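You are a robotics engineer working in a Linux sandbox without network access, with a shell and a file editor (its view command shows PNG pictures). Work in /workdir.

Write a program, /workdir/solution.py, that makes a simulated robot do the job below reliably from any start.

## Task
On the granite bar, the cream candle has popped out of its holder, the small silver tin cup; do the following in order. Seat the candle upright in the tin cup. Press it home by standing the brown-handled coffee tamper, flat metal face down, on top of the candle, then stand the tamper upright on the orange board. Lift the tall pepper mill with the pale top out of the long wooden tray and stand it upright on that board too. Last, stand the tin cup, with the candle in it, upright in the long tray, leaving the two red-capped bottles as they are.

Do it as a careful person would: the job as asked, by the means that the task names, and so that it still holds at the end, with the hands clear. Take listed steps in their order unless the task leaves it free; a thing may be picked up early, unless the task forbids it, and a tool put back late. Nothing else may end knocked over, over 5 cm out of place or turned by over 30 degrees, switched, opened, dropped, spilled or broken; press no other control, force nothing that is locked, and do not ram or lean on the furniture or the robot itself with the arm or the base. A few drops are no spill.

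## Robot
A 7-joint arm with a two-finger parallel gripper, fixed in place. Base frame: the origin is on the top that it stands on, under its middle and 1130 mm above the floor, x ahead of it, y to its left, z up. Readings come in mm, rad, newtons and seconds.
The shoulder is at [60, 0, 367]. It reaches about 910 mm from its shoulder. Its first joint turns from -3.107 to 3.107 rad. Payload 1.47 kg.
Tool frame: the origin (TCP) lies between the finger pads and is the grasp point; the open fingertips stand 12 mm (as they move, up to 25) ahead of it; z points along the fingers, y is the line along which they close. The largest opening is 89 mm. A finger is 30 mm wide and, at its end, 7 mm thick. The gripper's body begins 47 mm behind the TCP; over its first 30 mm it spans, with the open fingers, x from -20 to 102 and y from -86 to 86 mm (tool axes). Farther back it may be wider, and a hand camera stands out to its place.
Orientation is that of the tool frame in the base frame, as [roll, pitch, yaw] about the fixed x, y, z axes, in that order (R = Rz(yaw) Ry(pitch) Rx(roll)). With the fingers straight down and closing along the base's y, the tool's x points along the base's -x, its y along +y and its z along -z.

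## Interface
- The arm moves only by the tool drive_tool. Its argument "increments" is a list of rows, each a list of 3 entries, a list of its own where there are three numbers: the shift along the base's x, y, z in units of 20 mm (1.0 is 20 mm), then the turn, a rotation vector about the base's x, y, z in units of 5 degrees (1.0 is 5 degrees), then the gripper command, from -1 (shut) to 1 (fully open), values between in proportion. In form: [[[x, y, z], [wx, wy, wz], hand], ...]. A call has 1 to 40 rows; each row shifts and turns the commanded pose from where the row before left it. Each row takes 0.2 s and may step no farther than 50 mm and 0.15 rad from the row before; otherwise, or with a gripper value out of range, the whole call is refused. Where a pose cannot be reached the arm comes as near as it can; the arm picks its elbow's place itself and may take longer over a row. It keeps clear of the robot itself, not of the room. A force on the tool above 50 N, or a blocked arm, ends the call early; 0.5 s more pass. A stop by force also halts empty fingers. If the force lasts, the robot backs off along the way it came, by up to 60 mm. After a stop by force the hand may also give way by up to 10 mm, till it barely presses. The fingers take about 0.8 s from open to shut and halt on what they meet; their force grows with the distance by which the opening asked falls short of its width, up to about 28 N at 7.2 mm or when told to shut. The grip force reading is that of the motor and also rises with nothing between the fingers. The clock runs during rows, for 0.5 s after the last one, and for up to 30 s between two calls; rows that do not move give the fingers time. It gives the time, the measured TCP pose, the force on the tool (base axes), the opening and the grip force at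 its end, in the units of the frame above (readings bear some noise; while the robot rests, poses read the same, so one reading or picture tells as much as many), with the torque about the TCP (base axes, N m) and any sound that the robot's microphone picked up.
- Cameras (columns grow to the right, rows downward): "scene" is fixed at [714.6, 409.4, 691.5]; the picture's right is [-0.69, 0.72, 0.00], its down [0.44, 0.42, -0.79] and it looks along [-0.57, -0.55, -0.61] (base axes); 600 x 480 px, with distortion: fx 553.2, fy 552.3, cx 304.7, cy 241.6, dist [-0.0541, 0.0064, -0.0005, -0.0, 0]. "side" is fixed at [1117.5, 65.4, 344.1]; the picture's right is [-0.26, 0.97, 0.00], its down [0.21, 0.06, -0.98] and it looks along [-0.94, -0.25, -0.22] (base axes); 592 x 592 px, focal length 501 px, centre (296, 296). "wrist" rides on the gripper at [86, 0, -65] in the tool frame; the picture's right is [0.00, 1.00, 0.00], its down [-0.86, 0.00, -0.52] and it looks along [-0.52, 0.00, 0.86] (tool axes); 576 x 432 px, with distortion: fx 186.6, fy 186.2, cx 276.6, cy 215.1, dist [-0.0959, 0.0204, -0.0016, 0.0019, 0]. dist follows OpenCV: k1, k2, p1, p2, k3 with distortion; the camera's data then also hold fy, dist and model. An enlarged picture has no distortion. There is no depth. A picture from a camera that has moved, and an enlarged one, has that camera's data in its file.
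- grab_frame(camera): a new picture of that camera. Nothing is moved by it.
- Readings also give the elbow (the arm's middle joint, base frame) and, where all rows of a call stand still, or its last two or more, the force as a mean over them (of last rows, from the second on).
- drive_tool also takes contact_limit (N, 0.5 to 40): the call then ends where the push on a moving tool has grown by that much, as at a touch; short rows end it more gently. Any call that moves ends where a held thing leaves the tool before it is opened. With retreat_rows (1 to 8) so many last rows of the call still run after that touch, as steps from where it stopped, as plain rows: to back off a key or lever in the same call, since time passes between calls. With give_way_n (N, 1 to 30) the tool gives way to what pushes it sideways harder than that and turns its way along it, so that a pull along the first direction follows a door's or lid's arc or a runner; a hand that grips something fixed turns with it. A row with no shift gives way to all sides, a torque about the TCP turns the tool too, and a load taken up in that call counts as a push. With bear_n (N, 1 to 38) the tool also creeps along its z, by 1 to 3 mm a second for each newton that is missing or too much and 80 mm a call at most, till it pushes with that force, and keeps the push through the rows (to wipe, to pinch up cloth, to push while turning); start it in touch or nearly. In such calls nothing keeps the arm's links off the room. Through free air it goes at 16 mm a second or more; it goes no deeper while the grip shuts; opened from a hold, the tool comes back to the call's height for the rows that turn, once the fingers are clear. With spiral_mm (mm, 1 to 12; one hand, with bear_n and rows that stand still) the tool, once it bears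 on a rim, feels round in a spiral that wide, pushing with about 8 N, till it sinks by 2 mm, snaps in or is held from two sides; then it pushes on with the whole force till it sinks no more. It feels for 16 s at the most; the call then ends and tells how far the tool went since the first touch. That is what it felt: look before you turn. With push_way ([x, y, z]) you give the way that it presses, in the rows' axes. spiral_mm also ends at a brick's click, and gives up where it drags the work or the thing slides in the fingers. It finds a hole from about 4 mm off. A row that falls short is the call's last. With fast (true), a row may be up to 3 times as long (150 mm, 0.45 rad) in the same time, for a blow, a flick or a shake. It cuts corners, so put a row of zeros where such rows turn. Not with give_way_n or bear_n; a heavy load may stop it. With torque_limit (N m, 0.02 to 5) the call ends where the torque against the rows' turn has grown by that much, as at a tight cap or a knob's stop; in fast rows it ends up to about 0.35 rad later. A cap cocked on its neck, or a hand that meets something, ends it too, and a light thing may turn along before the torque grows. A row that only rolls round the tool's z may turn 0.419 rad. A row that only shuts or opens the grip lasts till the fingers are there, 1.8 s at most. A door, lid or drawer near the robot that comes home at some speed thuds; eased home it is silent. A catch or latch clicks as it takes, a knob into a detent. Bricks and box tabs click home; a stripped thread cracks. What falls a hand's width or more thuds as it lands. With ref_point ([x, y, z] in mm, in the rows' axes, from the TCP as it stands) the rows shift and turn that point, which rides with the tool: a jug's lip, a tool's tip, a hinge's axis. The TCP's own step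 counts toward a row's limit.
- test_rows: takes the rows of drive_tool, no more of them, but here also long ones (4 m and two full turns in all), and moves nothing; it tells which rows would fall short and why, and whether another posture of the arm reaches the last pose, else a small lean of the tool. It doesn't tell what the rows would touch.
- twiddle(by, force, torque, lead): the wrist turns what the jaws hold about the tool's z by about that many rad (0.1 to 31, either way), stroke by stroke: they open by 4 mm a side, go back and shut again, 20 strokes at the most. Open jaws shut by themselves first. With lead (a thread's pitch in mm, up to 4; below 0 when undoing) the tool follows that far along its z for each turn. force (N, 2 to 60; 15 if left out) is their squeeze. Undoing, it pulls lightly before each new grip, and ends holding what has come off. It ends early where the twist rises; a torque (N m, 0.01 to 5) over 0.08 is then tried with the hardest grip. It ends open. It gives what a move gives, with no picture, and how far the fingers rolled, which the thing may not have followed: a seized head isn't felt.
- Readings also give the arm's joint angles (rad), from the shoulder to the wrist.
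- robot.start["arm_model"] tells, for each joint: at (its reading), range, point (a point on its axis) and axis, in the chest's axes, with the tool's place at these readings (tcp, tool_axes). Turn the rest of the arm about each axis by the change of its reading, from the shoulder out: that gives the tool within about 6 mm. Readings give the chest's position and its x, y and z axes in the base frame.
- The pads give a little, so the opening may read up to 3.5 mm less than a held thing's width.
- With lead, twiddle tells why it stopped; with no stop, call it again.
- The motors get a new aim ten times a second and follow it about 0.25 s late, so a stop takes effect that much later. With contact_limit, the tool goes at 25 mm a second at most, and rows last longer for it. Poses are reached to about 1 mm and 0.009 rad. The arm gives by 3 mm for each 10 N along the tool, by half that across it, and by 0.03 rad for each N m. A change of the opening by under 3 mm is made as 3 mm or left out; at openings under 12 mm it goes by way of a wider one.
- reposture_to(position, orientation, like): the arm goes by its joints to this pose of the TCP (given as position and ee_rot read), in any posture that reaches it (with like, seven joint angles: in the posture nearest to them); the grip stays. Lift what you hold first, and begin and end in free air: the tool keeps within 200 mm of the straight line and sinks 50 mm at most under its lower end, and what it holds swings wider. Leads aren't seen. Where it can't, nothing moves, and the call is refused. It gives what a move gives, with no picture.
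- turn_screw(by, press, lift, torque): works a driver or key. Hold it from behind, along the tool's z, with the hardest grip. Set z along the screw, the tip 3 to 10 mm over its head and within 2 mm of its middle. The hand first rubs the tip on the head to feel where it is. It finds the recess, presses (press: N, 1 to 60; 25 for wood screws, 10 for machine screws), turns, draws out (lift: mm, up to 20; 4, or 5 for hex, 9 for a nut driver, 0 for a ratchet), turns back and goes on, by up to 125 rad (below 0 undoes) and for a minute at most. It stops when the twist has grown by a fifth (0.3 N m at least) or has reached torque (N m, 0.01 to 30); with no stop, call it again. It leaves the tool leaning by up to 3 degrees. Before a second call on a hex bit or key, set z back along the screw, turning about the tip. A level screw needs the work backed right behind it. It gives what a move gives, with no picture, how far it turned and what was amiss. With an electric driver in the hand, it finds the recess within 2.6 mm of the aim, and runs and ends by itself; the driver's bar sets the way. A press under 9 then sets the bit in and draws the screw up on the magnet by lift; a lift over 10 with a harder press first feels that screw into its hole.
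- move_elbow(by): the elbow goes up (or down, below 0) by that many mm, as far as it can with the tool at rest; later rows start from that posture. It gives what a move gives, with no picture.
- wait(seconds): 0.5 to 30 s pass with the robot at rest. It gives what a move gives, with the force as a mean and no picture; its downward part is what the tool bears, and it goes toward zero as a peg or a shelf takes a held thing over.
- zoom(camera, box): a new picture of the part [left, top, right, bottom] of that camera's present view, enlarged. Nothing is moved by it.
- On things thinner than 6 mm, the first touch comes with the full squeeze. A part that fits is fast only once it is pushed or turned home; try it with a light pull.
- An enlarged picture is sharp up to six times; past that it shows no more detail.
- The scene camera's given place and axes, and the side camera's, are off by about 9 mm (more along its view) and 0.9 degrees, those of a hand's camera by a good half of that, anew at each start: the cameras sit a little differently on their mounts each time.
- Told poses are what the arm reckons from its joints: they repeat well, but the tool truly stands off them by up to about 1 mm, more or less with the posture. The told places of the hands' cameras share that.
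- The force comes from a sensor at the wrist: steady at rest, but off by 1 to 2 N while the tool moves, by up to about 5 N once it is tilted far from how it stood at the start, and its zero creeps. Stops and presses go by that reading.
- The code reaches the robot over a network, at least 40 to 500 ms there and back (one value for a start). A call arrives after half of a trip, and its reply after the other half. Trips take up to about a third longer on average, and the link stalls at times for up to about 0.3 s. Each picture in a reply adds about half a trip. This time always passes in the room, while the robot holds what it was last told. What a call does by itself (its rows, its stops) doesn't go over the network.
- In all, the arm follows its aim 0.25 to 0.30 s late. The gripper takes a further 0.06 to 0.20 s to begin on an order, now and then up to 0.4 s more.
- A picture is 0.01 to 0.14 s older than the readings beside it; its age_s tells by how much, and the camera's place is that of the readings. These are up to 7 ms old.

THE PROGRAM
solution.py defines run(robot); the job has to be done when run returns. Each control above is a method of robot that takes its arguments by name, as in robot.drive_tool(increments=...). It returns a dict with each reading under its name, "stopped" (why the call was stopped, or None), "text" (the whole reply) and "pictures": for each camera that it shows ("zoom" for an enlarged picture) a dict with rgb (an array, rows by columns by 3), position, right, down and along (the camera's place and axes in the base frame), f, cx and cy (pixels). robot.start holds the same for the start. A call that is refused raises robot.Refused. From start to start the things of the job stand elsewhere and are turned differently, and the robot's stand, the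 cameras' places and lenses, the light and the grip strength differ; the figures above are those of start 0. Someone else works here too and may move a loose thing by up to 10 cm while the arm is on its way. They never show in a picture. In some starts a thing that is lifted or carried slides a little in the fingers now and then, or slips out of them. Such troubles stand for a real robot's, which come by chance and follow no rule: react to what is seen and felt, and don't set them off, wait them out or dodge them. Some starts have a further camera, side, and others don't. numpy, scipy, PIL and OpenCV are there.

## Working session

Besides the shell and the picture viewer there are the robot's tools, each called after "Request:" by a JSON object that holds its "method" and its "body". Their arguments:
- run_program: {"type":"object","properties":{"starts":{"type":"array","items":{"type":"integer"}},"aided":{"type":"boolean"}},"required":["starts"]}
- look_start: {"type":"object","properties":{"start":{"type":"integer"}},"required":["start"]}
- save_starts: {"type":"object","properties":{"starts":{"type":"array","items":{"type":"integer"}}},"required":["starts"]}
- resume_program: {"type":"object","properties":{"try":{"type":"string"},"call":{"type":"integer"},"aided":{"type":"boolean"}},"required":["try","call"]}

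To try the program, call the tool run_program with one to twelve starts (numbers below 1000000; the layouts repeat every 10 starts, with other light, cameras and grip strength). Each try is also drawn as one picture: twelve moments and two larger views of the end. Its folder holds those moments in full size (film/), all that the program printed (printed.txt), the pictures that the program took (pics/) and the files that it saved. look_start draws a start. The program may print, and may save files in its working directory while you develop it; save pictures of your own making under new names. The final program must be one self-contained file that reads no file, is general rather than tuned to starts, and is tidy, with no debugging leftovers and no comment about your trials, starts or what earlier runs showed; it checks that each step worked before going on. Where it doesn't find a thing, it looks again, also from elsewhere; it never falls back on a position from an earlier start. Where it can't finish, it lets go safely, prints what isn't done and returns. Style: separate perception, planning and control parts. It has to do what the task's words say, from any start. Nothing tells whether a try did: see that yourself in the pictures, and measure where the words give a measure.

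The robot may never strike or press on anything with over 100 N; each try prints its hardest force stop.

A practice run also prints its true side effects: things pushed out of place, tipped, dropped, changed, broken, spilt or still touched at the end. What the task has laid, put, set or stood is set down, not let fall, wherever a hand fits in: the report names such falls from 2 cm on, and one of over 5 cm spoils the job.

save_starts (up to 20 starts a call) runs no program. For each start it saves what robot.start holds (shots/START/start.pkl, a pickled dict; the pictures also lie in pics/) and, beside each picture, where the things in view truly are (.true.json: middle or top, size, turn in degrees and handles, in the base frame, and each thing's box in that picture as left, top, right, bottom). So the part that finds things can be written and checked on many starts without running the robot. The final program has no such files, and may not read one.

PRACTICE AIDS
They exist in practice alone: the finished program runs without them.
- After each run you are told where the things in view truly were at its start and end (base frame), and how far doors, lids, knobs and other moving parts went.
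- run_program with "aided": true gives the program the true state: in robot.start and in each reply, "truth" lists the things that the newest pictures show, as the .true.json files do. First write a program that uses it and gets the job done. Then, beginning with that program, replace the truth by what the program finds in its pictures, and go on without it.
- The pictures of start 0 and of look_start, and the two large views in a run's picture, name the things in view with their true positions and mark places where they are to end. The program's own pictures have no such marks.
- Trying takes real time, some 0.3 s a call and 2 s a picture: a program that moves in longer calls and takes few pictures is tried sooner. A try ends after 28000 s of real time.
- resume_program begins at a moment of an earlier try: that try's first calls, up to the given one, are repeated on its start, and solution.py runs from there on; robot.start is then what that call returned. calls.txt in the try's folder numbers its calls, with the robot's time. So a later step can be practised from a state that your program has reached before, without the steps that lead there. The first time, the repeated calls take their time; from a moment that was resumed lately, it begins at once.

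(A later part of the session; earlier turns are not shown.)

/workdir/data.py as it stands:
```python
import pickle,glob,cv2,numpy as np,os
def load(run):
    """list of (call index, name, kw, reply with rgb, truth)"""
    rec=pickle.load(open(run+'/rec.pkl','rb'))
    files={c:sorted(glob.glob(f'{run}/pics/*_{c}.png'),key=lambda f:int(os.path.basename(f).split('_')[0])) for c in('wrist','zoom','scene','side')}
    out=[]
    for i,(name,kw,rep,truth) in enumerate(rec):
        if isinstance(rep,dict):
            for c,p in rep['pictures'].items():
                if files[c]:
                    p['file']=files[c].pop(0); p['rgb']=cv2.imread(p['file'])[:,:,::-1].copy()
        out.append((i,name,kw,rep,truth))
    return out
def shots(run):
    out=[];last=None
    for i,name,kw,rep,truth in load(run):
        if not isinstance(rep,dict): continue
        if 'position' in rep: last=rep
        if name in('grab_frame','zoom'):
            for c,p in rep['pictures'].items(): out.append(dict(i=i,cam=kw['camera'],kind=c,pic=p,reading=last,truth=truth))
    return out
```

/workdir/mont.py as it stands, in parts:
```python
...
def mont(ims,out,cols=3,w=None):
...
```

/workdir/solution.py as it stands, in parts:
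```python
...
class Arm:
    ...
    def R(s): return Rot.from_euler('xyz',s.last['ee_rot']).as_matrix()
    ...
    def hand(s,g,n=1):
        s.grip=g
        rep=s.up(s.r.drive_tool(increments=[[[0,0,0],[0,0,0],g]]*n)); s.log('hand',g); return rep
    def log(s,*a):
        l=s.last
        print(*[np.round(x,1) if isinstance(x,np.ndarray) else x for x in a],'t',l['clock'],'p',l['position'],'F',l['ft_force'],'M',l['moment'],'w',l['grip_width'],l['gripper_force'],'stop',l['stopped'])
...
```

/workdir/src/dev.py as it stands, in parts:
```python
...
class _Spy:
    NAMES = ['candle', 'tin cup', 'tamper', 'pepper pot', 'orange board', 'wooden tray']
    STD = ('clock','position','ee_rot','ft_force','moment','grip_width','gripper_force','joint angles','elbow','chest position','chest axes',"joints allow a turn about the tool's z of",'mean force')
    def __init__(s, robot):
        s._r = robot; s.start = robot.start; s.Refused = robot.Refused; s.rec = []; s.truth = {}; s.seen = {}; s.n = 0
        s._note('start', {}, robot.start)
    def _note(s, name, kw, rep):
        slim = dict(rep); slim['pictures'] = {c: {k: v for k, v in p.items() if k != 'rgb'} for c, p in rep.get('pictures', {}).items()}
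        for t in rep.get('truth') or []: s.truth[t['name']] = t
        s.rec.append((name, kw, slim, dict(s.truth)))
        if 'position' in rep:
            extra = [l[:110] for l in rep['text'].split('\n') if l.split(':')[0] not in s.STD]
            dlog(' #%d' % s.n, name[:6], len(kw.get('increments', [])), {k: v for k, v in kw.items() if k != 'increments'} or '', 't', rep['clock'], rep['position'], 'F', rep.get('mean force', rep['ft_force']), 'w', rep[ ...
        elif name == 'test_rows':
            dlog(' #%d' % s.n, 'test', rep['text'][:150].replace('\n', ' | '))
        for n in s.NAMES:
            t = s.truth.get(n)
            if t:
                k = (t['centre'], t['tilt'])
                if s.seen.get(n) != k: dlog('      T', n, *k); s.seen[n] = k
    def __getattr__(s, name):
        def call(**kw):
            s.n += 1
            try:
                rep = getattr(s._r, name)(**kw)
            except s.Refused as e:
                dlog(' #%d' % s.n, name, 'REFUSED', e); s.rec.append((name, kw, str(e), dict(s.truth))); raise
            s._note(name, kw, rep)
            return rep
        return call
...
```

View /workdir/tmp/a.png

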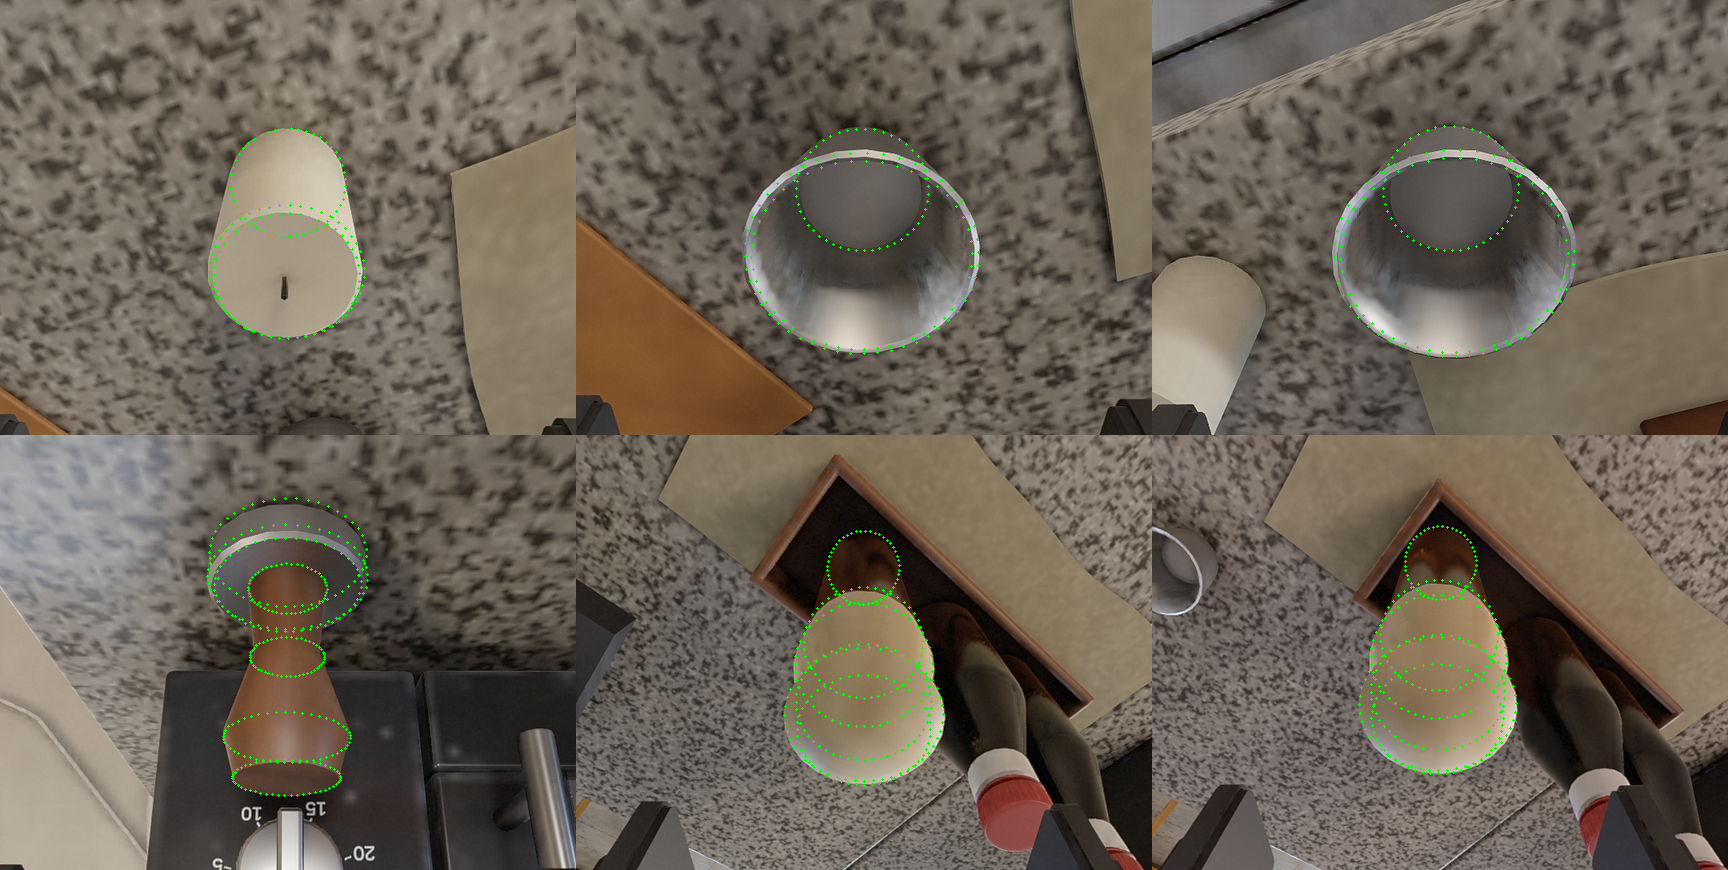

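```bash
cd /workdir
cat > src/a_models.py <<'EOF'
"""Seat a candle in its tin cup, tamp it home, and tidy tamper, pepper mill and cup away.

The parts, in order: models of the things and the hand, perception, planning,
control, and the job itself. Lengths are in mm, angles in rad, forces in N.
A pose of a thing is six numbers: its middle and the unit vector of its axis
(for board and tray, of the long side).
"""
import itertools
from dataclasses import dataclass

import cv2
import numpy as np
from scipy import ndimage
from scipy.optimize import least_squares
from scipy.spatial.transform import Rotation

UP = np.array([0.0, 0.0, 1.0])


class Setback(Exception):
    """A step did not go as planned; the scene has to be looked at afresh."""


def unit(v):
    return v / np.maximum(np.linalg.norm(v, axis=-1, keepdims=True), 1e-9)


def wrap(angle):
    return (angle + np.pi) % (2 * np.pi) - np.pi


def level(angle):
    """Level unit vectors with these headings."""
    return np.stack([np.cos(angle), np.sin(angle), np.zeros_like(angle)], -1)


def swing(start, end):
    """The smallest rotation that takes one unit vector to another."""
    normal = np.cross(start, end)
    return Rotation.from_rotvec(unit(normal) * np.arctan2(np.linalg.norm(normal), start @ end)).as_matrix()


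def tilt(pose):
    return np.arccos(np.clip(pose[5], -1, 1))


def lattice(low, high, step):
    """A grid of points on the bar's plane."""
    x, y = np.meshgrid(np.arange(low[0], high[0], step), np.arange(low[1], high[1], step), indexing="ij")
    return np.dstack([x, y, np.zeros_like(x)]).astype(float)


def solid_distance(*excesses):
    """Signed distance to a solid, from how far a point lies beyond each pair of its faces."""
    excess = np.stack(excesses)
    return np.linalg.norm(np.maximum(excess, 0), axis=0) + np.minimum(excess.max(0), 0)


def climb(score, mean, spread, rounds, batch=96):
    """Cross-entropy search for the argument with the highest score; gives both."""
    random = np.random.default_rng(0)
    covariance = np.eye(len(mean)) * np.square(spread)
    best = mean
    for _ in range(rounds):
        tries = random.multivariate_normal(mean, covariance, batch)
        tries[:2] = best, mean
        scores = score(tries)
        elite = tries[np.argsort(-scores)[:batch // 8]]
        covariance = 0.25 * covariance + 0.75 * (elite - mean).T @ (elite - mean) / len(elite)
        best, mean = elite[0], elite.mean(0)
    return best, scores.max()


# ======================================================================= models

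class Round:
    """A turned thing.

    profile: (radius, height, how plainly that ring shows as a crease), up the outside.
    tints: (radius, height, colour) of rings within it that show in that colour.
    """

    def __init__(self, name, profile, tints, width, hollow=False):
        self.name, self.width, self.hollow = name, width, hollow
        self.radii, heights, self.creases = np.array(profile, float).T
        self.height, self.radius = heights.max(), self.radii.max()
        self.levels = heights - self.height / 2
        self.size = np.hypot(self.radius, self.height / 2)
        self.tints = [(r, z - self.height / 2, colour) for r, z, colour in tints]
        sides = unit(np.c_[np.diff(self.levels), -np.diff(self.radii)])
        self.normals = np.vstack([[0, -1], sides, [0, 1]])
        self.outer = len(profile) - hollow

    def standing(self, foot):
        return np.concatenate([foot + UP * self.height / 2, np.broadcast_to(UP, np.shape(foot))], -1)

    def lying(self, places, headings):
        """Poses of rest on the side: on the foot's rim and the ring that touches down next."""
        upper = self.levels > 0
        foot = np.argmax(np.where(self.levels < -self.height / 4, self.radii, 0))
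        slope = np.arctan(np.max((self.radii[upper] - self.radii[foot]) / (self.levels[upper] - self.levels[foot])))
        rise = self.radii[foot] * np.cos(slope) - self.levels[foot] * np.sin(slope)
        return np.c_[places + UP * rise, level(headings) * np.cos(slope) + UP * np.sin(slope)]

    def point(self, pose, height):
        """The point of the axis at this height over the foot."""
        return pose[..., :3] + pose[..., 3:] * (height - self.height / 2)

    def lowest(self, pose):
        upright = pose[..., 5:]
        return pose[..., 2] + (self.levels * upright - self.radii * np.sqrt(np.maximum(1 - upright ** 2, 0))).min(-1)

    def distance(self, pose, points):
        offset = points - pose[:3]
        along = offset @ pose[3:]
        across = np.sqrt(np.maximum(np.square(offset).sum(-1) - along ** 2, 0))
        radius = np.interp(along, self.levels[:self.outer], self.radii[:self.outer])
        return solid_distance(across - radius, np.abs(along) - self.height / 2)

    @staticmethod
    def _frames(poses, eye):
        """Frames on the axis with x toward the eye, and the eye's x and z in them."""
        axis, sight = poses[:, 3:], eye - poses[:, :3] + 1e-3
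        over = (sight * axis).sum(1, keepdims=True)
        aside = sight - over * axis
        frames = np.stack([unit(aside), np.cross(axis, unit(aside)), axis], 1)
        return frames, np.linalg.norm(aside, axis=1, keepdims=True), over

    def patches(self, poses, eye):
        frames = self._frames(poses, eye)[0]
        ring = level(np.arange(4) * np.pi / 2)
        return [(poses[:, None, :3] + (ring * r + UP * z) @ frames, colour) for r, z, colour in self.tints]

    def outline(self, poses, eye):
        """Points of the edges that show from the eye, steps along the edges, and weights."""
        frames, aside, over = self._frames(poses, eye)
        pieces = [self._ring(k, aside, over) for k in range(self.outer)]
        pieces += [self._flank(k, side, aside, over) for k in range(self.outer - 1) for side in (-1, 1)
                   if self.levels[k + 1] - self.levels[k] > 6]
        points, steps, weights = (np.concatenate(part, 1) for part in zip(*pieces))
        x, y, z = np.moveaxis(points, -1, 0)
        for radius, height in zip(self.radii[:self.outer], self.levels):
            share = (height - z) / (over - z + 1e-6)
            behind = (x + share * (aside - x)) ** 2 + (y - share * y) ** 2 < (radius - 0.5) ** 2
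            weights = weights * ~(behind & (share > 0) & (share < 1))
        return poses[:, None, :3] + points @ frames, steps @ frames, weights

    def _ring(self, k, aside, over, count=28):
        around = level((np.arange(count) + k * 0.4) * 2 * np.pi / count)
        radius, height = self.radii[k], self.levels[k]
        below, above = (n[0] * (aside * around[:, 0] - radius) + n[1] * (over - height) > 0
                        for n in self.normals[k:k + 2])
        weights = (below ^ above) + (below & above) * self.creases[k]
        shape = weights.shape + (3,)
        return (np.broadcast_to(around * radius + UP * height, shape),
                np.broadcast_to(np.cross(UP, around) * radius * 2 * np.pi / count, shape), weights)

    def _flank(self, k, side, aside, over):
        widening, rise = self.radii[k + 1] - self.radii[k], self.levels[k + 1] - self.levels[k]
        count = int(np.clip(rise // 6, 1, 12))
        share = ((np.arange(count) + 0.5) / count)[:, None]
        cosine = (self.radii[k] + widening / rise * (over - self.levels[k])) / aside
        around = level(side * np.arccos(np.clip(cosine, -1, 1)))
        points = around * (self.radii[k] + share * widening) + UP * (self.levels[k] + share * rise)
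        return (points, np.broadcast_to((around * widening + UP * rise) / count, points.shape),
                np.broadcast_to(np.abs(cosine) < 1, points.shape[:2]))

    def facets(self, pose):
        lengths = np.r_[0, np.cumsum(np.ceil(np.hypot(np.diff(self.radii), np.diff(self.levels)) / 25))]
        stations = np.arange(lengths[-1] + 1)
        radii, levels = (np.interp(stations, lengths, v)[:, None, None] for v in (self.radii, self.levels))
        net = pose[:3] + (level(np.linspace(0, 2 * np.pi, 17)) * radii + UP * levels) @ swing(UP, pose[3:]).T
        return np.stack([net[:-1, :-1], net[:-1, 1:], net[1:, 1:], net[1:, :-1]], 2).reshape(-1, 4, 3)


class Oblong:
    """A level box; with a wall it is open at the top. tints: (inset from the top's edge, colour)."""

    def __init__(self, name, size, tints=(), wall=None, floor=None):
        self.name, self.tints, self.wall = name, tints, wall
        self.half = np.array(size) / 2
        self.height, self.size = size[2], np.linalg.norm(self.half)
        self.floor = self.height if floor is None else floor

    @staticmethod
    def frame(pose):
        axis = pose[..., 3:]
        return np.stack([axis, np.cross(UP, axis), np.broadcast_to(UP, axis.shape)], -2)

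    def _border(self, inset, spacing):
        """Points round the top, and the steps from one to the next."""
        corners = np.array([[1, 1, 1], [-1, 1, 1], [-1, -1, 1], [1, -1, 1]]) * (self.half - [inset, inset, 0])
        points, steps = [], []
        for start, end in zip(corners, np.roll(corners, -1, 0)):
            count = int(np.ceil(np.linalg.norm(end - start) / spacing))
            points += [start + (end - start) * (k + 0.5) / count for k in range(count)]
            steps += [(end - start) / count] * count
        return np.array(points), np.array(steps)

    def floor_height(self, pose):
        return pose[2] - self.height / 2 + self.floor

    def inset(self, pose, points):
        """How far points lie within the outline, seen from above."""
        return (self.half - np.abs((points - pose[:3]) @ self.frame(pose).T))[..., :2].min(-1)

    def distance(self, pose, points):
        excess = np.abs((points - pose[:3]) @ self.frame(pose).T) - self.half
        across = solid_distance(excess[..., 0], excess[..., 1])
        if self.wall:
            across = np.maximum(across, -across - self.wall)
        return solid_distance(across, excess[..., 2])

    def patches(self, poses, _eye):
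        return [(poses[:, None, :3] + self._border(inset, 75)[0] @ self.frame(poses), colour)
                for inset, colour in self.tints]

    def outline(self, poses, _eye):
        borders = [self._border(inset, 12) for inset in ([0, self.wall] if self.wall else [0])]
        points, steps = (np.vstack(part) @ self.frame(poses) for part in zip(*borders))
        return poses[:, None, :3] + points, steps, np.ones(points.shape[:2])

    def facets(self, pose):
        points, steps = self._border(0, 40)
        start, end, drop = points - steps / 2, points + steps / 2, UP * self.height
        quads = [np.stack([start, end, end - drop, start - drop], 1)]
        if not self.wall:
            quads.append(np.stack([start, end, end * UP, start * UP], 1))
        return pose[:3] + np.vstack(quads) @ self.frame(pose)


CANDLE = Round("candle", [(21.8, 0, 0), (21.8, 68.5, 0.5), (20.4, 70, 0)],
               [(13, 20, "cream"), (13, 62, "cream")], width=44)
CUP = Round("tin cup", [(24.5, 0, 0), (34.4, 49.5, 1), (32.2, 50.6, 0.7), (22.8, 4, 0)],
            [(14, 15, "metal"), (20, 42, "metal")], width=69, hollow=True)
TAMPER = Round("tamper", [(27.5, 0, 0), (28.5, 11.5, 0.7), (26.3, 14, 0.7), (14, 14.1, 1), (12.5, 42, 0),
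                          (19.8, 72, 0), (16.4, 85, 0.3)],
               [(7, 45, "brown"), (11, 76, "brown")], width=39.5)
MILL = Round("pepper mill", [(31, 0, 0), (31, 168, 1), (32, 195, 0), (27, 228, 0), (30, 238, 0), (24, 247, 0)],
             [(18, 50, "dark"), (18, 190, "pale"), (18, 238, "pale")], width=63)
BOTTLES = [Round("bottle", [(34, 0, 0), (34, 140, 0), (16, 198, 1), (16.5, 218, 1), (17, 235, 0)],
                 [(9, 230, "red")], width=68) for _ in range(2)]
BOARD = Oblong("orange board", (300, 190, 4), [(10, "orange"), (40, "orange")])
TRAY = Oblong("long tray", (300, 110, 55), [(4, "brown"), (30, "dark")], wall=8, floor=9)
MAT_THICKNESS = 3.5
CUP_FLOOR = 4.0

ROBOT_PARTS = [
    (Oblong("stand", (220, 330, 100)), np.array([60.0, 55, 50, 1, 0, 0])),
    (Round("column", [(62, 0, 0), (62, 330, 0)], [], width=124), np.array([60.0, 0, 265, 0, 0, 1])),
]
SHOULDER = np.array([60.0, 0.0, 367.0])
FULL_OPENING = 88.8


def fingertip(opening):
    """How far the fingertips stand ahead of the TCP; they swing forward as they shut."""
    return np.sqrt(55.0 ** 2 - (opening / 2 - 8.9) ** 2) - 30.0


def finger_balls(opening):
    """The fingers and their links as balls (x, y, z, radius) in the tool frame."""
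    pad, tip = opening / 2, fingertip(opening)
    one = [(x, pad + 4, tip - back, 4) for x in (-11, 0, 11) for back in (4, 15, 26, 37)]
    one += [(0, pad + 8, tip - 15, 8), (0, pad + 9, tip - 30, 9), (0, pad + 16, tip - 48, 14),
            (0, pad + 27, tip - 62, 10), (0, 42 + 0.39 * opening, -70, 10)]
    return np.vstack([one, np.multiply(one, [1, -1, 1, 1])])


PALM_BALLS = np.array([(x, y, -55, 8) for x in (-12, 12) for y in range(-42, 43, 14)], float)
BODY_BALLS = np.array([
    (0, -30, -72, 22), (0, 0, -72, 22), (0, 30, -72, 22), (0, -22, -102, 29), (0, 22, -102, 29),
    (0, -8, -135, 38), (0, 8, -135, 38), (0, 0, -175, 42), (0, -44, -172, 12), (0, 0, -220, 48), (0, 0, -265, 50),
    (-38, 0, -101, 28), (91, 0, -82, 20), (64, 0, -104, 10)], float)
EOF
cat > src/b_perception.py <<'EOF'


# =================================================================== perception

SURVEYED = (-60, -800), (640, 700)
COLOURS = {  # ranges of log brightness, log red/green and log green/blue, relative to the granite
    "cream": ((0.25, 3.0), (-0.14, 0.16), (-0.10, 0.32)),
    "pale": ((-0.05, 3.0), (-0.03, 0.24), (0.07, 0.50)),
    "brown": ((-1.1, 0.7), (0.18, 0.75), (0.02, 0.48)),
    "orange": ((-0.2, 1.0), (0.26, 0.70), (0.40, 1.20)),
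    "red": ((-0.7, 1.2), (0.60, 2.50), (-0.50, 0.22)),
    "dark": ((-5.0, -0.6), (-2.0, 2.0), (-2.0, 2.0)),
    "metal": ((-1.0, 3.0), (-0.28, 0.12), (-0.35, 0.14)),
}


def lookup(image, pixels):
    """Interpolated values at an array of pixels (rows of points); zero off the picture."""
    pixels = pixels.astype(np.float32)
    return np.concatenate([cv2.remap(image, pixels[k:k + 30000], None, cv2.INTER_LINEAR)
                           for k in range(0, len(pixels), 30000)])


def blur(image, sigma):
    return cv2.GaussianBlur(image, (0, 0), sigma)


class View:
    """A picture of the hand camera. All views share one mount: the camera's shift and turn on the hand."""

    def __init__(self, picture, mount, hand):
        self.logs = np.log(picture["rgb"].astype(np.float32) + 4)
        self.mount, self.hand = mount, hand
        self.focal = np.array([picture["f"], picture.get("fy", picture["f"])])
        self.centre = np.array([picture["cx"], picture["cy"]]) - 0.5
        self.lens = np.array(picture.get("dist", np.zeros(5)))
        self.told_eye = np.array(picture["position"])
        self.told_axes = Rotation.from_matrix(np.column_stack([picture[k] for k in ("right", "down", "along")]))
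        self.granite = np.median(self.logs, (0, 1))
        self.settle()

    def settle(self):
        """Take up the present estimate of the mount."""
        self.eye = self.told_eye + self.told_axes.apply(self.mount[:3])
        self.axes = (self.told_axes * Rotation.from_rotvec(self.mount[3:])).as_matrix()
        self._maps = {}

    def _kept(self, key, make):
        if key not in self._maps:
            self._maps[key] = make()
        return self._maps[key]

    def project(self, points):
        """Pixels and depths; what is far out of the field of view lands off the picture."""
        seen = (points - self.eye) @ self.axes
        depth = np.maximum(seen[..., 2], 1e-3)
        x, y = np.clip(seen[..., 0] / depth, -3, 3), np.clip(seen[..., 1] / depth, -3, 3)
        if self.lens.any():
            k1, k2, p1, p2, k3 = self.lens
            r2 = x * x + y * y
            held = np.minimum(r2, 5)
            gain = 1 + held * (k1 + held * (k2 + held * k3)) + 2 * (p1 * y + p2 * x)
            x, y = x * gain + p2 * r2, y * gain + p1 * r2
        return np.stack([x, y], -1) * self.focal + self.centre, depth

    def scale(self, point):
        """Pixels to the mm at this point."""
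        return self.focal[0] / np.linalg.norm(point - self.eye)

    def balance(self, granite_points):
        """Take the granite's colour as the reference, to be rid of exposure and colour cast."""
        pixels, depth = self.project(granite_points[:, None])
        shown = lookup(self.cover([]), pixels) > depth
        if shown.sum() > 30:
            self.granite = np.median(lookup(self.logs, pixels)[shown], 0)

    def colour(self, name):
        """How well each pixel has this colour, from 0 to 1."""
        def make():
            red, green, blue = cv2.split(blur(self.logs, 0.8) - self.granite.astype(np.float32))
            fit = np.ones_like(red)
            for value, (low, high), soft in zip((red, red - green, green - blue), COLOURS[name], (0.3, 0.1, 0.1)):
                fit *= np.clip(np.minimum(value - low, high - value) / soft + 0.5, 0, 1)
            return fit * self._plainness() if name in ("metal", "cream") else fit
        return self._kept(name, make)

    def _plainness(self):
        """1 where the granite's dark specks are absent."""
        size = int(np.clip(5 * self.focal[0] / self.eye[2], 2, 15))
        grey = blur(self.logs.mean(2), 0.25 * size)
        specks = cv2.morphologyEx(grey, cv2.MORPH_BLACKHAT, np.ones((2 * size + 1,) * 2, np.uint8))
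        return np.clip(1.5 - blur(np.minimum(specks, 0.15), size) / 0.06, 0, 1)

    def edges(self, sigma):
        """The direction across the edge at each pixel, as a vector of twice its angle, shorter for faint edges."""
        sigma = 0.7 * 1.5 ** max(0, round(np.log(sigma / 0.7) / np.log(1.5)))

        def make():
            red, green, blue = cv2.split(blur(self.logs, sigma))
            image = cv2.merge([green, 2 * (red - green), 1.5 * (green - blue)])
            dx, dy = (cv2.Sobel(image, -1, *order, scale=sigma / 8) for order in ((1, 0), (0, 1)))
            xx, yy, xy = (dx * dx).sum(2), (dy * dy).sum(2), (dx * dy).sum(2)
            strength = np.sqrt(xx + yy) + 1e-6
            return np.dstack([xx - yy, 2 * xy]) / (strength * (strength + 0.03))[..., None]
        return self._kept(sigma, make)

    def cover(self, bodies):
        """For each pixel, the depth past which the hand or these (shape, pose) hide things."""
        depths = self._kept("hand", self._hand_cover)
        for shape, pose in bodies:
            depths = np.minimum(depths, self._body_cover(shape, pose))
        return depths

    def _hand_cover(self):
        depths = np.full(self.logs.shape[:2], 3000, np.float32)
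        for pixel, depth, radius in zip(*self.project(self.hand[:, :3]), self.hand[:, 3]):
            if depth > 15:
                cv2.circle(depths, tuple(map(int, pixel)), int((radius + 3) * self.focal[0] / depth), 0, -1)
        return depths

    def _body_cover(self, shape, pose):
        depths = np.full(self.logs.shape[:2], 3000, np.float32)
        pixels, depth = self.project(shape.facets(pose))
        for k in np.argsort(-depth.max(1)):
            if depth[k].min() > 15:
                cv2.fillConvexPoly(depths, np.round(pixels[k]).astype(np.int32), float(depth[k].max()))
        return depths

    def speckle(self, points):
        """The fine pattern of the picture laid out on a grid of the bar's plane, and where it shows."""
        pixels, depth = self.project(points)
        grey = lookup(self.logs.mean(2), pixels)
        shown = ndimage.minimum_filter(lookup(self.cover([]), pixels) > depth, 9)
        return (blur(grey, 1) - blur(grey, 4)) * shown, shown


def match_speckle(first, second, reach, step=1.5, half=16):
    """Pairs of rays, each in its camera's axes, along which two views see the same bit of granite."""
    between = (first.eye + second.eye)[:2] / 2
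    points = lattice(between - 330, between + 330, step)
    (one, shown), (other, shown_too) = first.speckle(points), second.speckle(points)
    usable = ndimage.minimum_filter(shown & shown_too, 2 * half + 1)
    wide, pairs = half + reach, []
    for i, j in itertools.product(range(wide, min(points.shape[:2]) - wide, 24), repeat=2):
        patch = one[i - half:i + half + 1, j - half:j + half + 1]
        if not usable[i, j] or np.median(np.abs(patch)) < 0.03:
            continue
        fit = cv2.matchTemplate(other[i - wide:i + wide + 1, j - wide:j + wide + 1], patch, cv2.TM_CCOEFF_NORMED)
        p, q = np.unravel_index(fit.argmax(), fit.shape)
        if fit[p, q] > 0.7 and 0 < min(p, q) and max(p, q) < 2 * reach:
            fine = [(a - c) / (2 * (a - 2 * b + c) - 1e-9) for a, b, c in (fit[p - 1:p + 2, q], fit[p, q - 1:q + 2])]
            shift = np.array([p - reach + fine[0], q - reach + fine[1], 0]) * step
            pairs.append([(points[i, j] - first.eye) @ first.axes, (points[i, j] + shift - second.eye) @ second.axes])
    return np.reshape(pairs, (-1, 2, 3))


def calibrate(views, mount):
    """Adjust the mount so that all views agree on where the granite's specks lie."""
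    def ground(view, rays, guess):
        eye = view.told_eye + view.told_axes.apply(guess[:3])
        rays = (view.told_axes * Rotation.from_rotvec(guess[3:])).apply(rays)
        return eye[:2] - rays[:, :2] * eye[2] / rays[:, 2:]

    def misfit(guess, matches):
        gaps = [(ground(a, rays[:, 0], guess) - ground(b, rays[:, 1], guess)).ravel() for a, b, rays in matches]
        return np.concatenate(gaps + [0.3 * guess / expected])

    expected = np.array([4, 4, 6, 0.008, 0.008, 0.008])
    for reach, tolerance in ((22, 2.0), (3, 0.5)):
        matches = [(a, b, match_speckle(a, b, reach)) for a, b in itertools.combinations(views, 2)]
        matches = [match for match in matches if len(match[2])]
        mount[:] = least_squares(misfit, mount, loss="cauchy", f_scale=tolerance, x_scale=expected, args=(matches,)).x
        for view in views:
            view.settle()


class BarMap:
    """Where the bar's top is, and where big fixtures such as the microwave stand on it."""
    STEP = 6

    def __init__(self, views):
        self.points = lattice(*SURVEYED, self.STEP)
        self.granite = self._granite(views)
        top = np.zeros(self.granite.shape, np.uint8)
        if not self.granite.any():
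            raise Setback("the bar's top is not to be seen")
        cv2.fillConvexPoly(top, cv2.convexHull(cv2.findNonZero(self.granite.astype(np.uint8))), 1)
        self._inset = (ndimage.distance_transform_edt(top) - ndimage.distance_transform_edt(1 - top)) * self.STEP
        self._room = np.full(top.shape, 1000.0)

    def _granite(self, views):
        """Granite is where two views show the same speckle in the bar's plane."""
        fine = lattice(*SURVEYED, self.STEP / 4)
        patterns = [np.clip(view.speckle(fine)[0], -0.08, 0.08) for view in views]
        found = np.zeros(fine.shape[:2], bool)
        for a, b in itertools.combinations(patterns, 2):
            found |= blur(a * b, 5) > 0.3 * blur(a * a + b * b, 5) + 0.0004
        return ndimage.binary_opening(found[::4, ::4], np.ones((6, 6)))

    def find_fixtures(self, views, bodies):
        """A fixture is a big patch that is dark in every view in which no known body hides it."""
        dark, bright = np.zeros_like(self.granite), self.granite.copy()
        for view in views:
            pixels, depth = view.project(self.points)
            shown = lookup(cv2.erode(view.cover(bodies), np.ones((7, 7))), pixels) > 2900
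            darkness = lookup(blur(view.colour("dark"), 1.5), pixels)
            dark |= shown & (darkness >= 0.6)
            bright |= shown & (darkness < 0.3)
        clear = np.min([shape.distance(pose, self.points) for shape, pose in bodies], 0) > 50
        ahead = self.points[..., 0] > SHOULDER[0]
        self.fixtures = ndimage.binary_opening(
            ndimage.binary_closing(dark & ~bright, iterations=3) & clear & ahead, np.ones((7, 7)))
        if self.fixtures.any():
            self._room = self.STEP * (ndimage.distance_transform_edt(~self.fixtures)
                                      - ndimage.distance_transform_edt(self.fixtures))

    def _read(self, values, points):
        cells = np.moveaxis((points[..., :2] - SURVEYED[0]) / self.STEP, -1, 0)
        return ndimage.map_coordinates(values, cells.reshape(2, -1), order=1, mode="nearest").reshape(cells.shape[1:])

    def inset(self, points):
        """How far points lie within the bar's edge."""
        return self._read(self._inset, points)

    def room(self, points):
        """The level distance to the nearest fixture."""
        return self._read(self._room, points)


class Finder:
    """Fits one shape to a few views, by the direction of edges along its outline and by its colours."""

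    def __init__(self, shape, views, others):
        self.shape, self.views = shape, views
        self.covers = [view.cover(others) for view in views]

    def share_shown(self, pose):
        """The largest share of the outline that any of the views could show."""
        shares = []
        for view, cover in zip(self.views, self.covers):
            points, _, weights = self.shape.outline(pose[None], view.eye)
            pixels, depth = view.project(points)
            shares.append((weights * (lookup(cover, pixels) > depth)).sum() / (weights.sum() + 1e-6))
        return max(shares)

    def colour_score(self, poses):
        total, count = np.zeros(len(poses)), np.ones(len(poses))
        for view, cover in zip(self.views, self.covers):
            for points, colour in self.shape.patches(poses, view.eye):
                pixels, depth = view.project(points)
                shown = lookup(cover, pixels) > depth
                total += (lookup(view.colour(colour), pixels) * shown).sum(1)
                count += (0.9 * shown + 0.1).sum(1)
        return total / count

    def edge_score(self, poses, coarseness):
        total, length = np.zeros(len(poses)), np.full(len(poses), 1e-6)
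        for view, cover in zip(self.views, self.covers):
            points, steps, weights = self.shape.outline(poses, view.eye)
            pixels, depth = view.project(points)
            du, dv = np.moveaxis(unit(view.project(points + 0.1 * steps)[0] - pixels), -1, 0)
            weights = weights * np.linalg.norm(np.cross(steps, unit(points - view.eye)), axis=-1)
            shown = lookup(cover, pixels) > depth
            field = lookup(view.edges(coarseness * view.scale(poses[0, :3])), pixels)
            total += (weights * shown * (field[..., 0] * (dv * dv - du * du) - field[..., 1] * 2 * du * dv)).sum(1)
            length += (weights * (0.85 * shown + 0.15)).sum(1)
        return total / length

    def score(self, poses, coarseness):
        colour = self.colour_score(poses)
        return (self.edge_score(poses, coarseness) + 0.15 * colour) * np.minimum(0.4 + 1.2 * colour, 1)

    def refine(self, pose, moves, stages=(2.5, 1.0, 0.4)):
        """The best pose near this one and its score; moves are the likely errors, one to a row."""
        def moved(amounts):
            poses = pose + amounts @ moves
            return np.c_[poses[:, :3], unit(poses[:, 3:])]

        best, spread, score = np.zeros(len(moves)), 1.0, 0.0
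        for coarseness in stages:
            best, score = climb(lambda tries: self.score(moved(tries), coarseness) - 0.002 * np.square(tries).sum(1),
                                best, spread, rounds=2 + len(moves) // 2, batch=16 * (len(moves) + 1))
            spread *= 0.4
        return moved(best[None])[0], score

    def search(self, poses, moves_of, keep=4):
        """The best fit that starts from any of these poses, and its score."""
        colours = np.concatenate([self.colour_score(part) for part in np.array_split(poses, len(poses) // 20000 + 1)])
        poses = poses[np.argsort(-colours)[:3000]]
        scores = np.concatenate([self.score(part, 2.5) for part in np.array_split(poses, len(poses) // 1000 + 1)])
        poses, fits = poses[np.argsort(-scores)], []
        while len(poses) and len(fits) < keep:
            fits.append(self.refine(poses[0], moves_of(poses[0])))
            poses = poses[np.linalg.norm((poses - poses[0]) * [1, 1, 1, 40, 40, 40], axis=1) > 18]
        self.fits = fits
        return max(fits, key=lambda fit: fit[1])


def level_moves(pose, shift=4.0):
    """Errors of a thing that rests on a known level: shifts, and a turn unless it stands upright."""
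    moves = [np.r_[shift, 0, 0, 0, 0, 0], np.r_[0, shift, 0, 0, 0, 0]]
    if abs(pose[5]) < 0.99:
        moves.append(np.r_[0, 0, 0, np.cross(UP, pose[3:]) * shift / 60])
    return np.array(moves)


def free_moves(pose, shift=4.0):
    """Errors of a thing that may lie any way."""
    return np.vstack([np.eye(3, 6) * shift, np.c_[np.zeros((2, 3)), swing(UP, pose[3:]).T[:2] * shift / 35]])
EOF
cat > t_per.py <<'EOF'
import sys,time
exec(open('src/a_models.py').read()+open('src/b_perception.py').read())
from data import *; from mont import mont
def mk(s,m):
    r=s['reading']; R=Rotation.from_euler('xyz',r['ee_rot']).as_matrix(); b=np.vstack([finger_balls(r['grip_width']),PALM_BALLS])
    return View(s['pic'],m,np.c_[b[:,:3]@R.T+r['position'],b[:,3]])
TN={CANDLE:'candle',CUP:'tin cup',TAMPER:'tamper',MILL:'pepper pot',BOARD:'orange board',TRAY:'wooden tray'}
if __name__=='__main__':
  ims=[]
  for run in sorted(glob.glob('runs/005*')):
    S=shots(run); m=np.zeros(6); V=[mk(s,m) for s in S]; T=S[-1]['truth']
    W=[V[0],V[2],V[4]]; t=time.time(); calibrate(W+[V[6],V[8]],m); [v.settle() for v in V]
    bar=BarMap(W); print(run,np.round(m[:3],1),round(time.time()-t,1))
    for i in range(0,14,2): V[i].balance(bar.points[bar.granite]); V[i+1].granite=V[i].granite
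    known=list(ROBOT_PARTS)
    for sh in (BOARD,TRAY,*BOTTLES,MILL,CANDLE,TAMPER,CUP):
        t=time.time(); f=Finder(sh,W,[k for k in known if k[0] is not BOARD])
        if isinstance(sh,Oblong):
            P=lattice(*SURVEYED,10).reshape(-1,3); P=P[bar.inset(P)>30]+UP*(sh.height/2+(3.5 if sh is TRAY else 0))
            poses=np.vstack([np.c_[P,np.tile(level(a),(len(P),1))] for a in np.arange(24)*np.pi/24+.05])
        else:
            P=lattice(*SURVEYED,5).reshape(-1,3); P=P[bar.inset(P)>-30]+UP*(12.5 if sh.height>200 else 0)
            poses=sh.standing(P)
            for k,p in known:
                if isinstance(k,Round): poses=poses[k.distance(p,poses[:,:3])>10]
        pose,sc=f.search(poses,level_moves); known.append((sh,pose))
        e=pose[:3]-T[TN[sh]]['centre'] if sh in TN else pose[:3]
        print('  %-13s'%sh.name,np.round(e,1),[(round(float(s),2),int(np.linalg.norm(p[:3]-pose[:3]))) for p,s in f.fits],round(time.time()-t,1),end=' ')
        i={CANDLE:7,CUP:9,TAMPER:11,MILL:13}.get(sh)
        if i:
            g=Finder(sh,[V[i]],known[:-1])
            for mv in(level_moves,free_moves):
                p,s=g.refine(pose,mv(pose)); print('|',np.round(p[:3]-T[TN[sh]]['centre'],1),round(np.degrees(tilt(p)),1),round(s,2),end=' ')
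        print()
    bar.find_fixtures(W,[k for k in known if k[0] is not BOARD])
    o=lookup(S[2]['pic']['rgb'],V[2].project(lattice(*SURVEYED,2))[0])[:,:,::-1].copy()
    for mask,c in((bar.granite,(0,255,0)),(bar._inset>0,(255,255,0)),(bar.fixtures,(0,0,255))):
        cs,_=cv2.findContours(mask.astype(np.uint8),cv2.RETR_LIST,cv2.CHAIN_APPROX_NONE); cv2.drawContours(o,[c_*3 for c_ in cs],-1,c,1)
    ims.append(o)
  mont(ims,'tmp/a.png',2)
EOF
python3 t_per.py
```

```text
runs/005_start11 [-1.9  1.8  6.7] 1.2
  orange board  [0.2 0.6 0. ] [(0.91, 0), (0.66, 33), (0.87, 1), (0.63, 55)] 0.8 
  long tray     [ 6.4 76.3  0. ] [(0.38, 0), (0.36, 12), (0.32, 27), (0.27, 701)] 0.9 
  bottle        [ 282.4 -462.5  130. ] [(0.11, 0), (0.06, 456), (0.05, 642), (0.07, 673)] 0.8 
  bottle        [ 89.8 182.9 130. ] [(0.06, 219), (0.07, 0), (0.05, 20), (0.04, 40)] 0.8 
  pepper mill   [ 2.1 -0.1  0. ] [(0.68, 0), (0.63, 0), (0.61, 0), (0.4, 757)] 1.0 | [ 0.3 -0.7  0. ] 0.0 0.72 | [-0.  -0.   0.4] 0.6 0.78 
  candle        [1.4 0.1 0. ] [(0.76, 0), (0.26, 271), (0.25, 202), (0.25, 91)] 0.5 | [1.  0.8 0. ] 0.0 0.88 | [ 0.7  1.  -0.9] 0.2 0.86 
  tamper        [-0.7 -0.8 -0.5] [(0.7, 0), (0.67, 0), (0.18, 561), (0.66, 1)] 1.0 | [ 0.6  1.3 -0.5] 0.0 0.64 | [ 0.6  1.8 -0.8] 0.9 0.65 
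  tin cup       [-2.4  1.8  0.3] [(0.57, 0), (0.53, 0), (0.28, 473), (0.27, 594)] 0.5 | [ 1.5 -0.6  0.3] 0.0 0.86 | [ 2.3 -0.6  2.1] 0.6 0.9 
runs/005_start16 [-0.6  5.4  0.6] 1.1
  orange board  [-0.9  0.4  0. ] [(0.94, 0), (0.71, 26), (0.69, 52), (0.68, 60)] 0.8 
  long tray     [ 5.1 68.9  0. ] [(0.38, 0), (0.34, 20), (0.27, 707), (0.29, 713)] 0.9 
  bottle        [ 280.6 -468.9  130. ] [(0.28, 0), (0.14, 18), (0.24, 0), (0.08, 474)] 0.8 
  bottle        [  1.7 -85.4 130. ] [(0.08, 0), (0.07, 13), (0.04, 184), (0.05, 340)] 0.8 
  pepper mill   [ 0.1 -1.9  0. ] [(0.7, 0), (0.67, 0), (0.63, 0), (0.4, 29)] 1.0 | [ 0.5 -0.6  0. ] 0.0 0.79 | [ 0.4 -0.3  1.4] 0.5 0.84 
  candle        [ 0.7 -1.3  0. ] [(0.77, 0), (0.29, 254), (0.26, 103), (0.25, 273)] 0.5 | [ 1.1 -0.2  0. ] 0.0 0.89 | [-0.1  0.6 -2.5] 1.8 0.83 
  tamper        [-0.3 -1.6 -0.5] [(0.69, 0), (0.66, 0), (0.17, 561), (0.66, 0)] 1.0 | [-0.2  0.7 -0.5] 0.0 0.66 | [-0.3 -0.4  0.3] 0.3 0.66 
  tin cup       [-3.1  0.7  0.3] [(0.65, 0), (0.61, 0), (0.29, 360), (0.29, 396)] 0.5 | [ 1.  -1.5  0.3] 0.0 0.79 | [ 1.6 -1.6  2.9] 0.5 0.89 
runs/005_start3 [4.  2.5 0.5] 1.1
  orange board  [-0.5  0.7  0. ] [(0.92, 0), (0.92, 0), (0.68, 22), (0.63, 81)] 0.9 
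  long tray     [0.4 0.2 0. ] [(0.55, 0), (0.39, 31), (0.37, 42), (0.51, 4)] 1.0 
  bottle        [ 279.8 -476.9  130. ] [(0.28, 0), (0.21, 12), (0.16, 23), (0.1, 505)] 0.8 
  bottle        [-45.9 -92.5 130. ] [(0.1, 0), (0.08, 284), (0.09, 61), (0.07, 17)] 0.8 
  pepper mill   [ 0.5 -0.1  0. ] [(0.71, 0), (0.68, 0), (0.66, 0), (0.39, 730)] 1.0 | [-1.3 -0.9  0. ] 0.0 0.82 | [-1.6 -1.1  0.3] 0.3 0.83 
  candle        [-0.3 -0.4  0. ] [(0.85, 0), (0.28, 369), (0.31, 314), (0.79, 0)] 0.5 | [-0.5  0.4  0. ] 0.0 0.93 | [-2.   1.5 -3.4] 1.7 0.87 
  tamper        [ 0.3 -0.6 -0.5] [(0.65, 0), (0.26, 547), (0.18, 524), (0.61, 0)] 1.0 | [-0.7  1.  -0.5] 0.0 0.7 | [ 0.1 -0.3 -0.5] 4.4 0.58 
  tin cup       [-3.7  1.1  0.3] [(0.63, 0), (0.31, 432), (0.29, 429), (0.28, 539)] 0.5 | [-0.8 -0.6  0.3] 0.0 0.82 | [ 0.7 -0.3  2.4] 0.9 0.9 
runs/005_start4 [ 3.3 -1.3  7.1] 1.1
  orange board  [-0.5  0.5  0. ] [(0.95, 0), (0.89, 0), (0.85, 3), (0.62, 57)] 0.7 
  long tray     [ 2.1 76.8  0. ] [(0.37, 0), (0.35, 23), (0.31, 13), (0.24, 698)] 0.8 
  bottle        [ 279.4 -466.2  130. ] [(0.09, 0), (0.05, 648), (0.06, 683), (0.06, 459)] 0.8 
  bottle        [ 49.9 181.6 130. ] [(0.06, 0), (0.06, 227), (0.05, 38), (0.05, 268)] 0.7 
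  pepper mill   [ 0.4 -0.9  0. ] [(0.69, 0), (0.65, 0), (0.64, 0), (0.4, 758)] 1.0 | [-1.6 -1.5  0. ] 0.0 0.67 | [-1.7 -1.4 -1.6] 0.7 0.76 
  candle        [ 0.4 -1.   0. ] [(0.78, 0), (0.27, 258), (0.27, 288), (0.25, 241)] 0.5 | [0.2 0.2 0. ] 0.0 0.87 | [ 0.2  0.2 -0.1] 0.1 0.87 
  tamper        [-0.1  0.3 -0.5] [(0.72, 0), (0.68, 0), (0.69, 0), (0.68, 0)] 0.9 | [ 0.7  0.4 -0.5] 0.0 0.66 | [ 0.4 -0.1 -0.3] 0.9 0.64 
  tin cup       [-3.7  1.6  0.3] [(0.62, 0), (0.29, 447), (0.28, 162), (0.28, 433)] 0.5 | [-0.6 -0.7  0.3] 0.0 0.81 | [ 0.7 -0.7  2.2] 0.3 0.9 
runs/005_start7 [-2.6 -1.7  7.6] 1.1
  orange board  [-0.3 -0.7  0. ] [(0.96, 0), (0.96, 0), (0.57, 29), (0.55, 66)] 0.9 
  long tray     [ 0.8 -2.2  0. ] [(0.55, 0), (0.55, 3), (0.52, 4), (0.36, 789)] 1.0 
  bottle        [ 271.9 -393.7  130. ] [(0.55, 0), (0.44, 76), (0.41, 69), (0.52, 0)] 0.8 
  bottle        [ 272.6 -470.7  130. ] [(0.56, 0), (0.48, 15), (0.53, 0), (0.51, 7)] 0.7 
  pepper mill   [-0.4 -0.4  0. ] [(0.73, 0), (0.69, 0), (0.68, 0), (0.69, 0)] 1.0 | [-0.9 -0.8  0. ] 0.0 0.74 | [-1.6 -1.  -1.7] 0.7 0.79 
  candle        [-0.4 -1.4  0. ] [(0.88, 0), (0.29, 413), (0.27, 303), (0.26, 272)] 0.5 | [-0.7 -0.5  0. ] 0.0 0.89 | [-1.2 -0.3 -1.2] 0.4 0.91 
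  tamper        [-0.2 -1.4 -0.5] [(0.73, 0), (0.68, 0), (0.67, 0), (0.69, 0)] 1.0 | [-0.9 -0.  -0.5] 0.0 0.64 | [-1.   1.1 -1.6] 0.5 0.67 
  tin cup       [ 0.4 -0.4  0.3] [(0.67, 0), (0.31, 229), (0.31, 177), (0.29, 104)] 0.5 | [-0.3 -0.8  0.3] 0.0 0.83 | [ 0.3 -0.9  2.1] 0.1 0.87 
runs/005_start9 [ 1.4 -1.   2.7] 1.1
  orange board  [-0.3  0.   0. ] [(0.9, 0), (0.88, 0), (0.7, 35), (0.68, 70)] 0.8 
  long tray     [ 2.9 -0.3  0. ] [(0.53, 0), (0.5, 3), (0.52, 3), (0.4, 791)] 0.9 
  bottle        [ 272.  -423.4  130. ] [(0.55, 0), (0.55, 79), (0.51, 0), (0.52, 79)] 0.8 
  bottle        [ 272.6 -343.5  130. ] [(0.55, 0), (0.52, 0), (0.51, 0), (0.29, 50)] 0.8 
  pepper mill   [0.7 0.4 0. ] [(0.73, 0), (0.7, 0), (0.67, 0), (0.51, 6)] 1.0 | [-1.  -0.7  0. ] 0.0 0.79 | [-1.9 -1.1 -0.6] 0.7 0.8 
  candle        [ 0.5 -0.6  0. ] [(0.85, 0), (0.28, 387), (0.27, 362), (0.81, 0)] 0.5 | [0.5 0.5 0. ] 0.0 0.91 | [ 0.4  0.9 -0.8] 0.2 0.86 
  tamper        [-0.3 -7.9 -0.5] [(0.31, 0), (0.19, 47), (0.16, 633), (0.18, 31)] 0.9 | [ 0.2  1.4 -0.5] 0.0 0.68 | [ 0.4  0.9 -0.7] 0.9 0.64 
  tin cup       [-1.9  1.2  0.3] [(0.64, 0), (0.59, 0), (0.28, 284), (0.27, 266)] 0.5 | [0.2 0.3 0.3] 0.0 0.8 | [ 0.9 -0.4  1.8] 1.2 0.84 
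```

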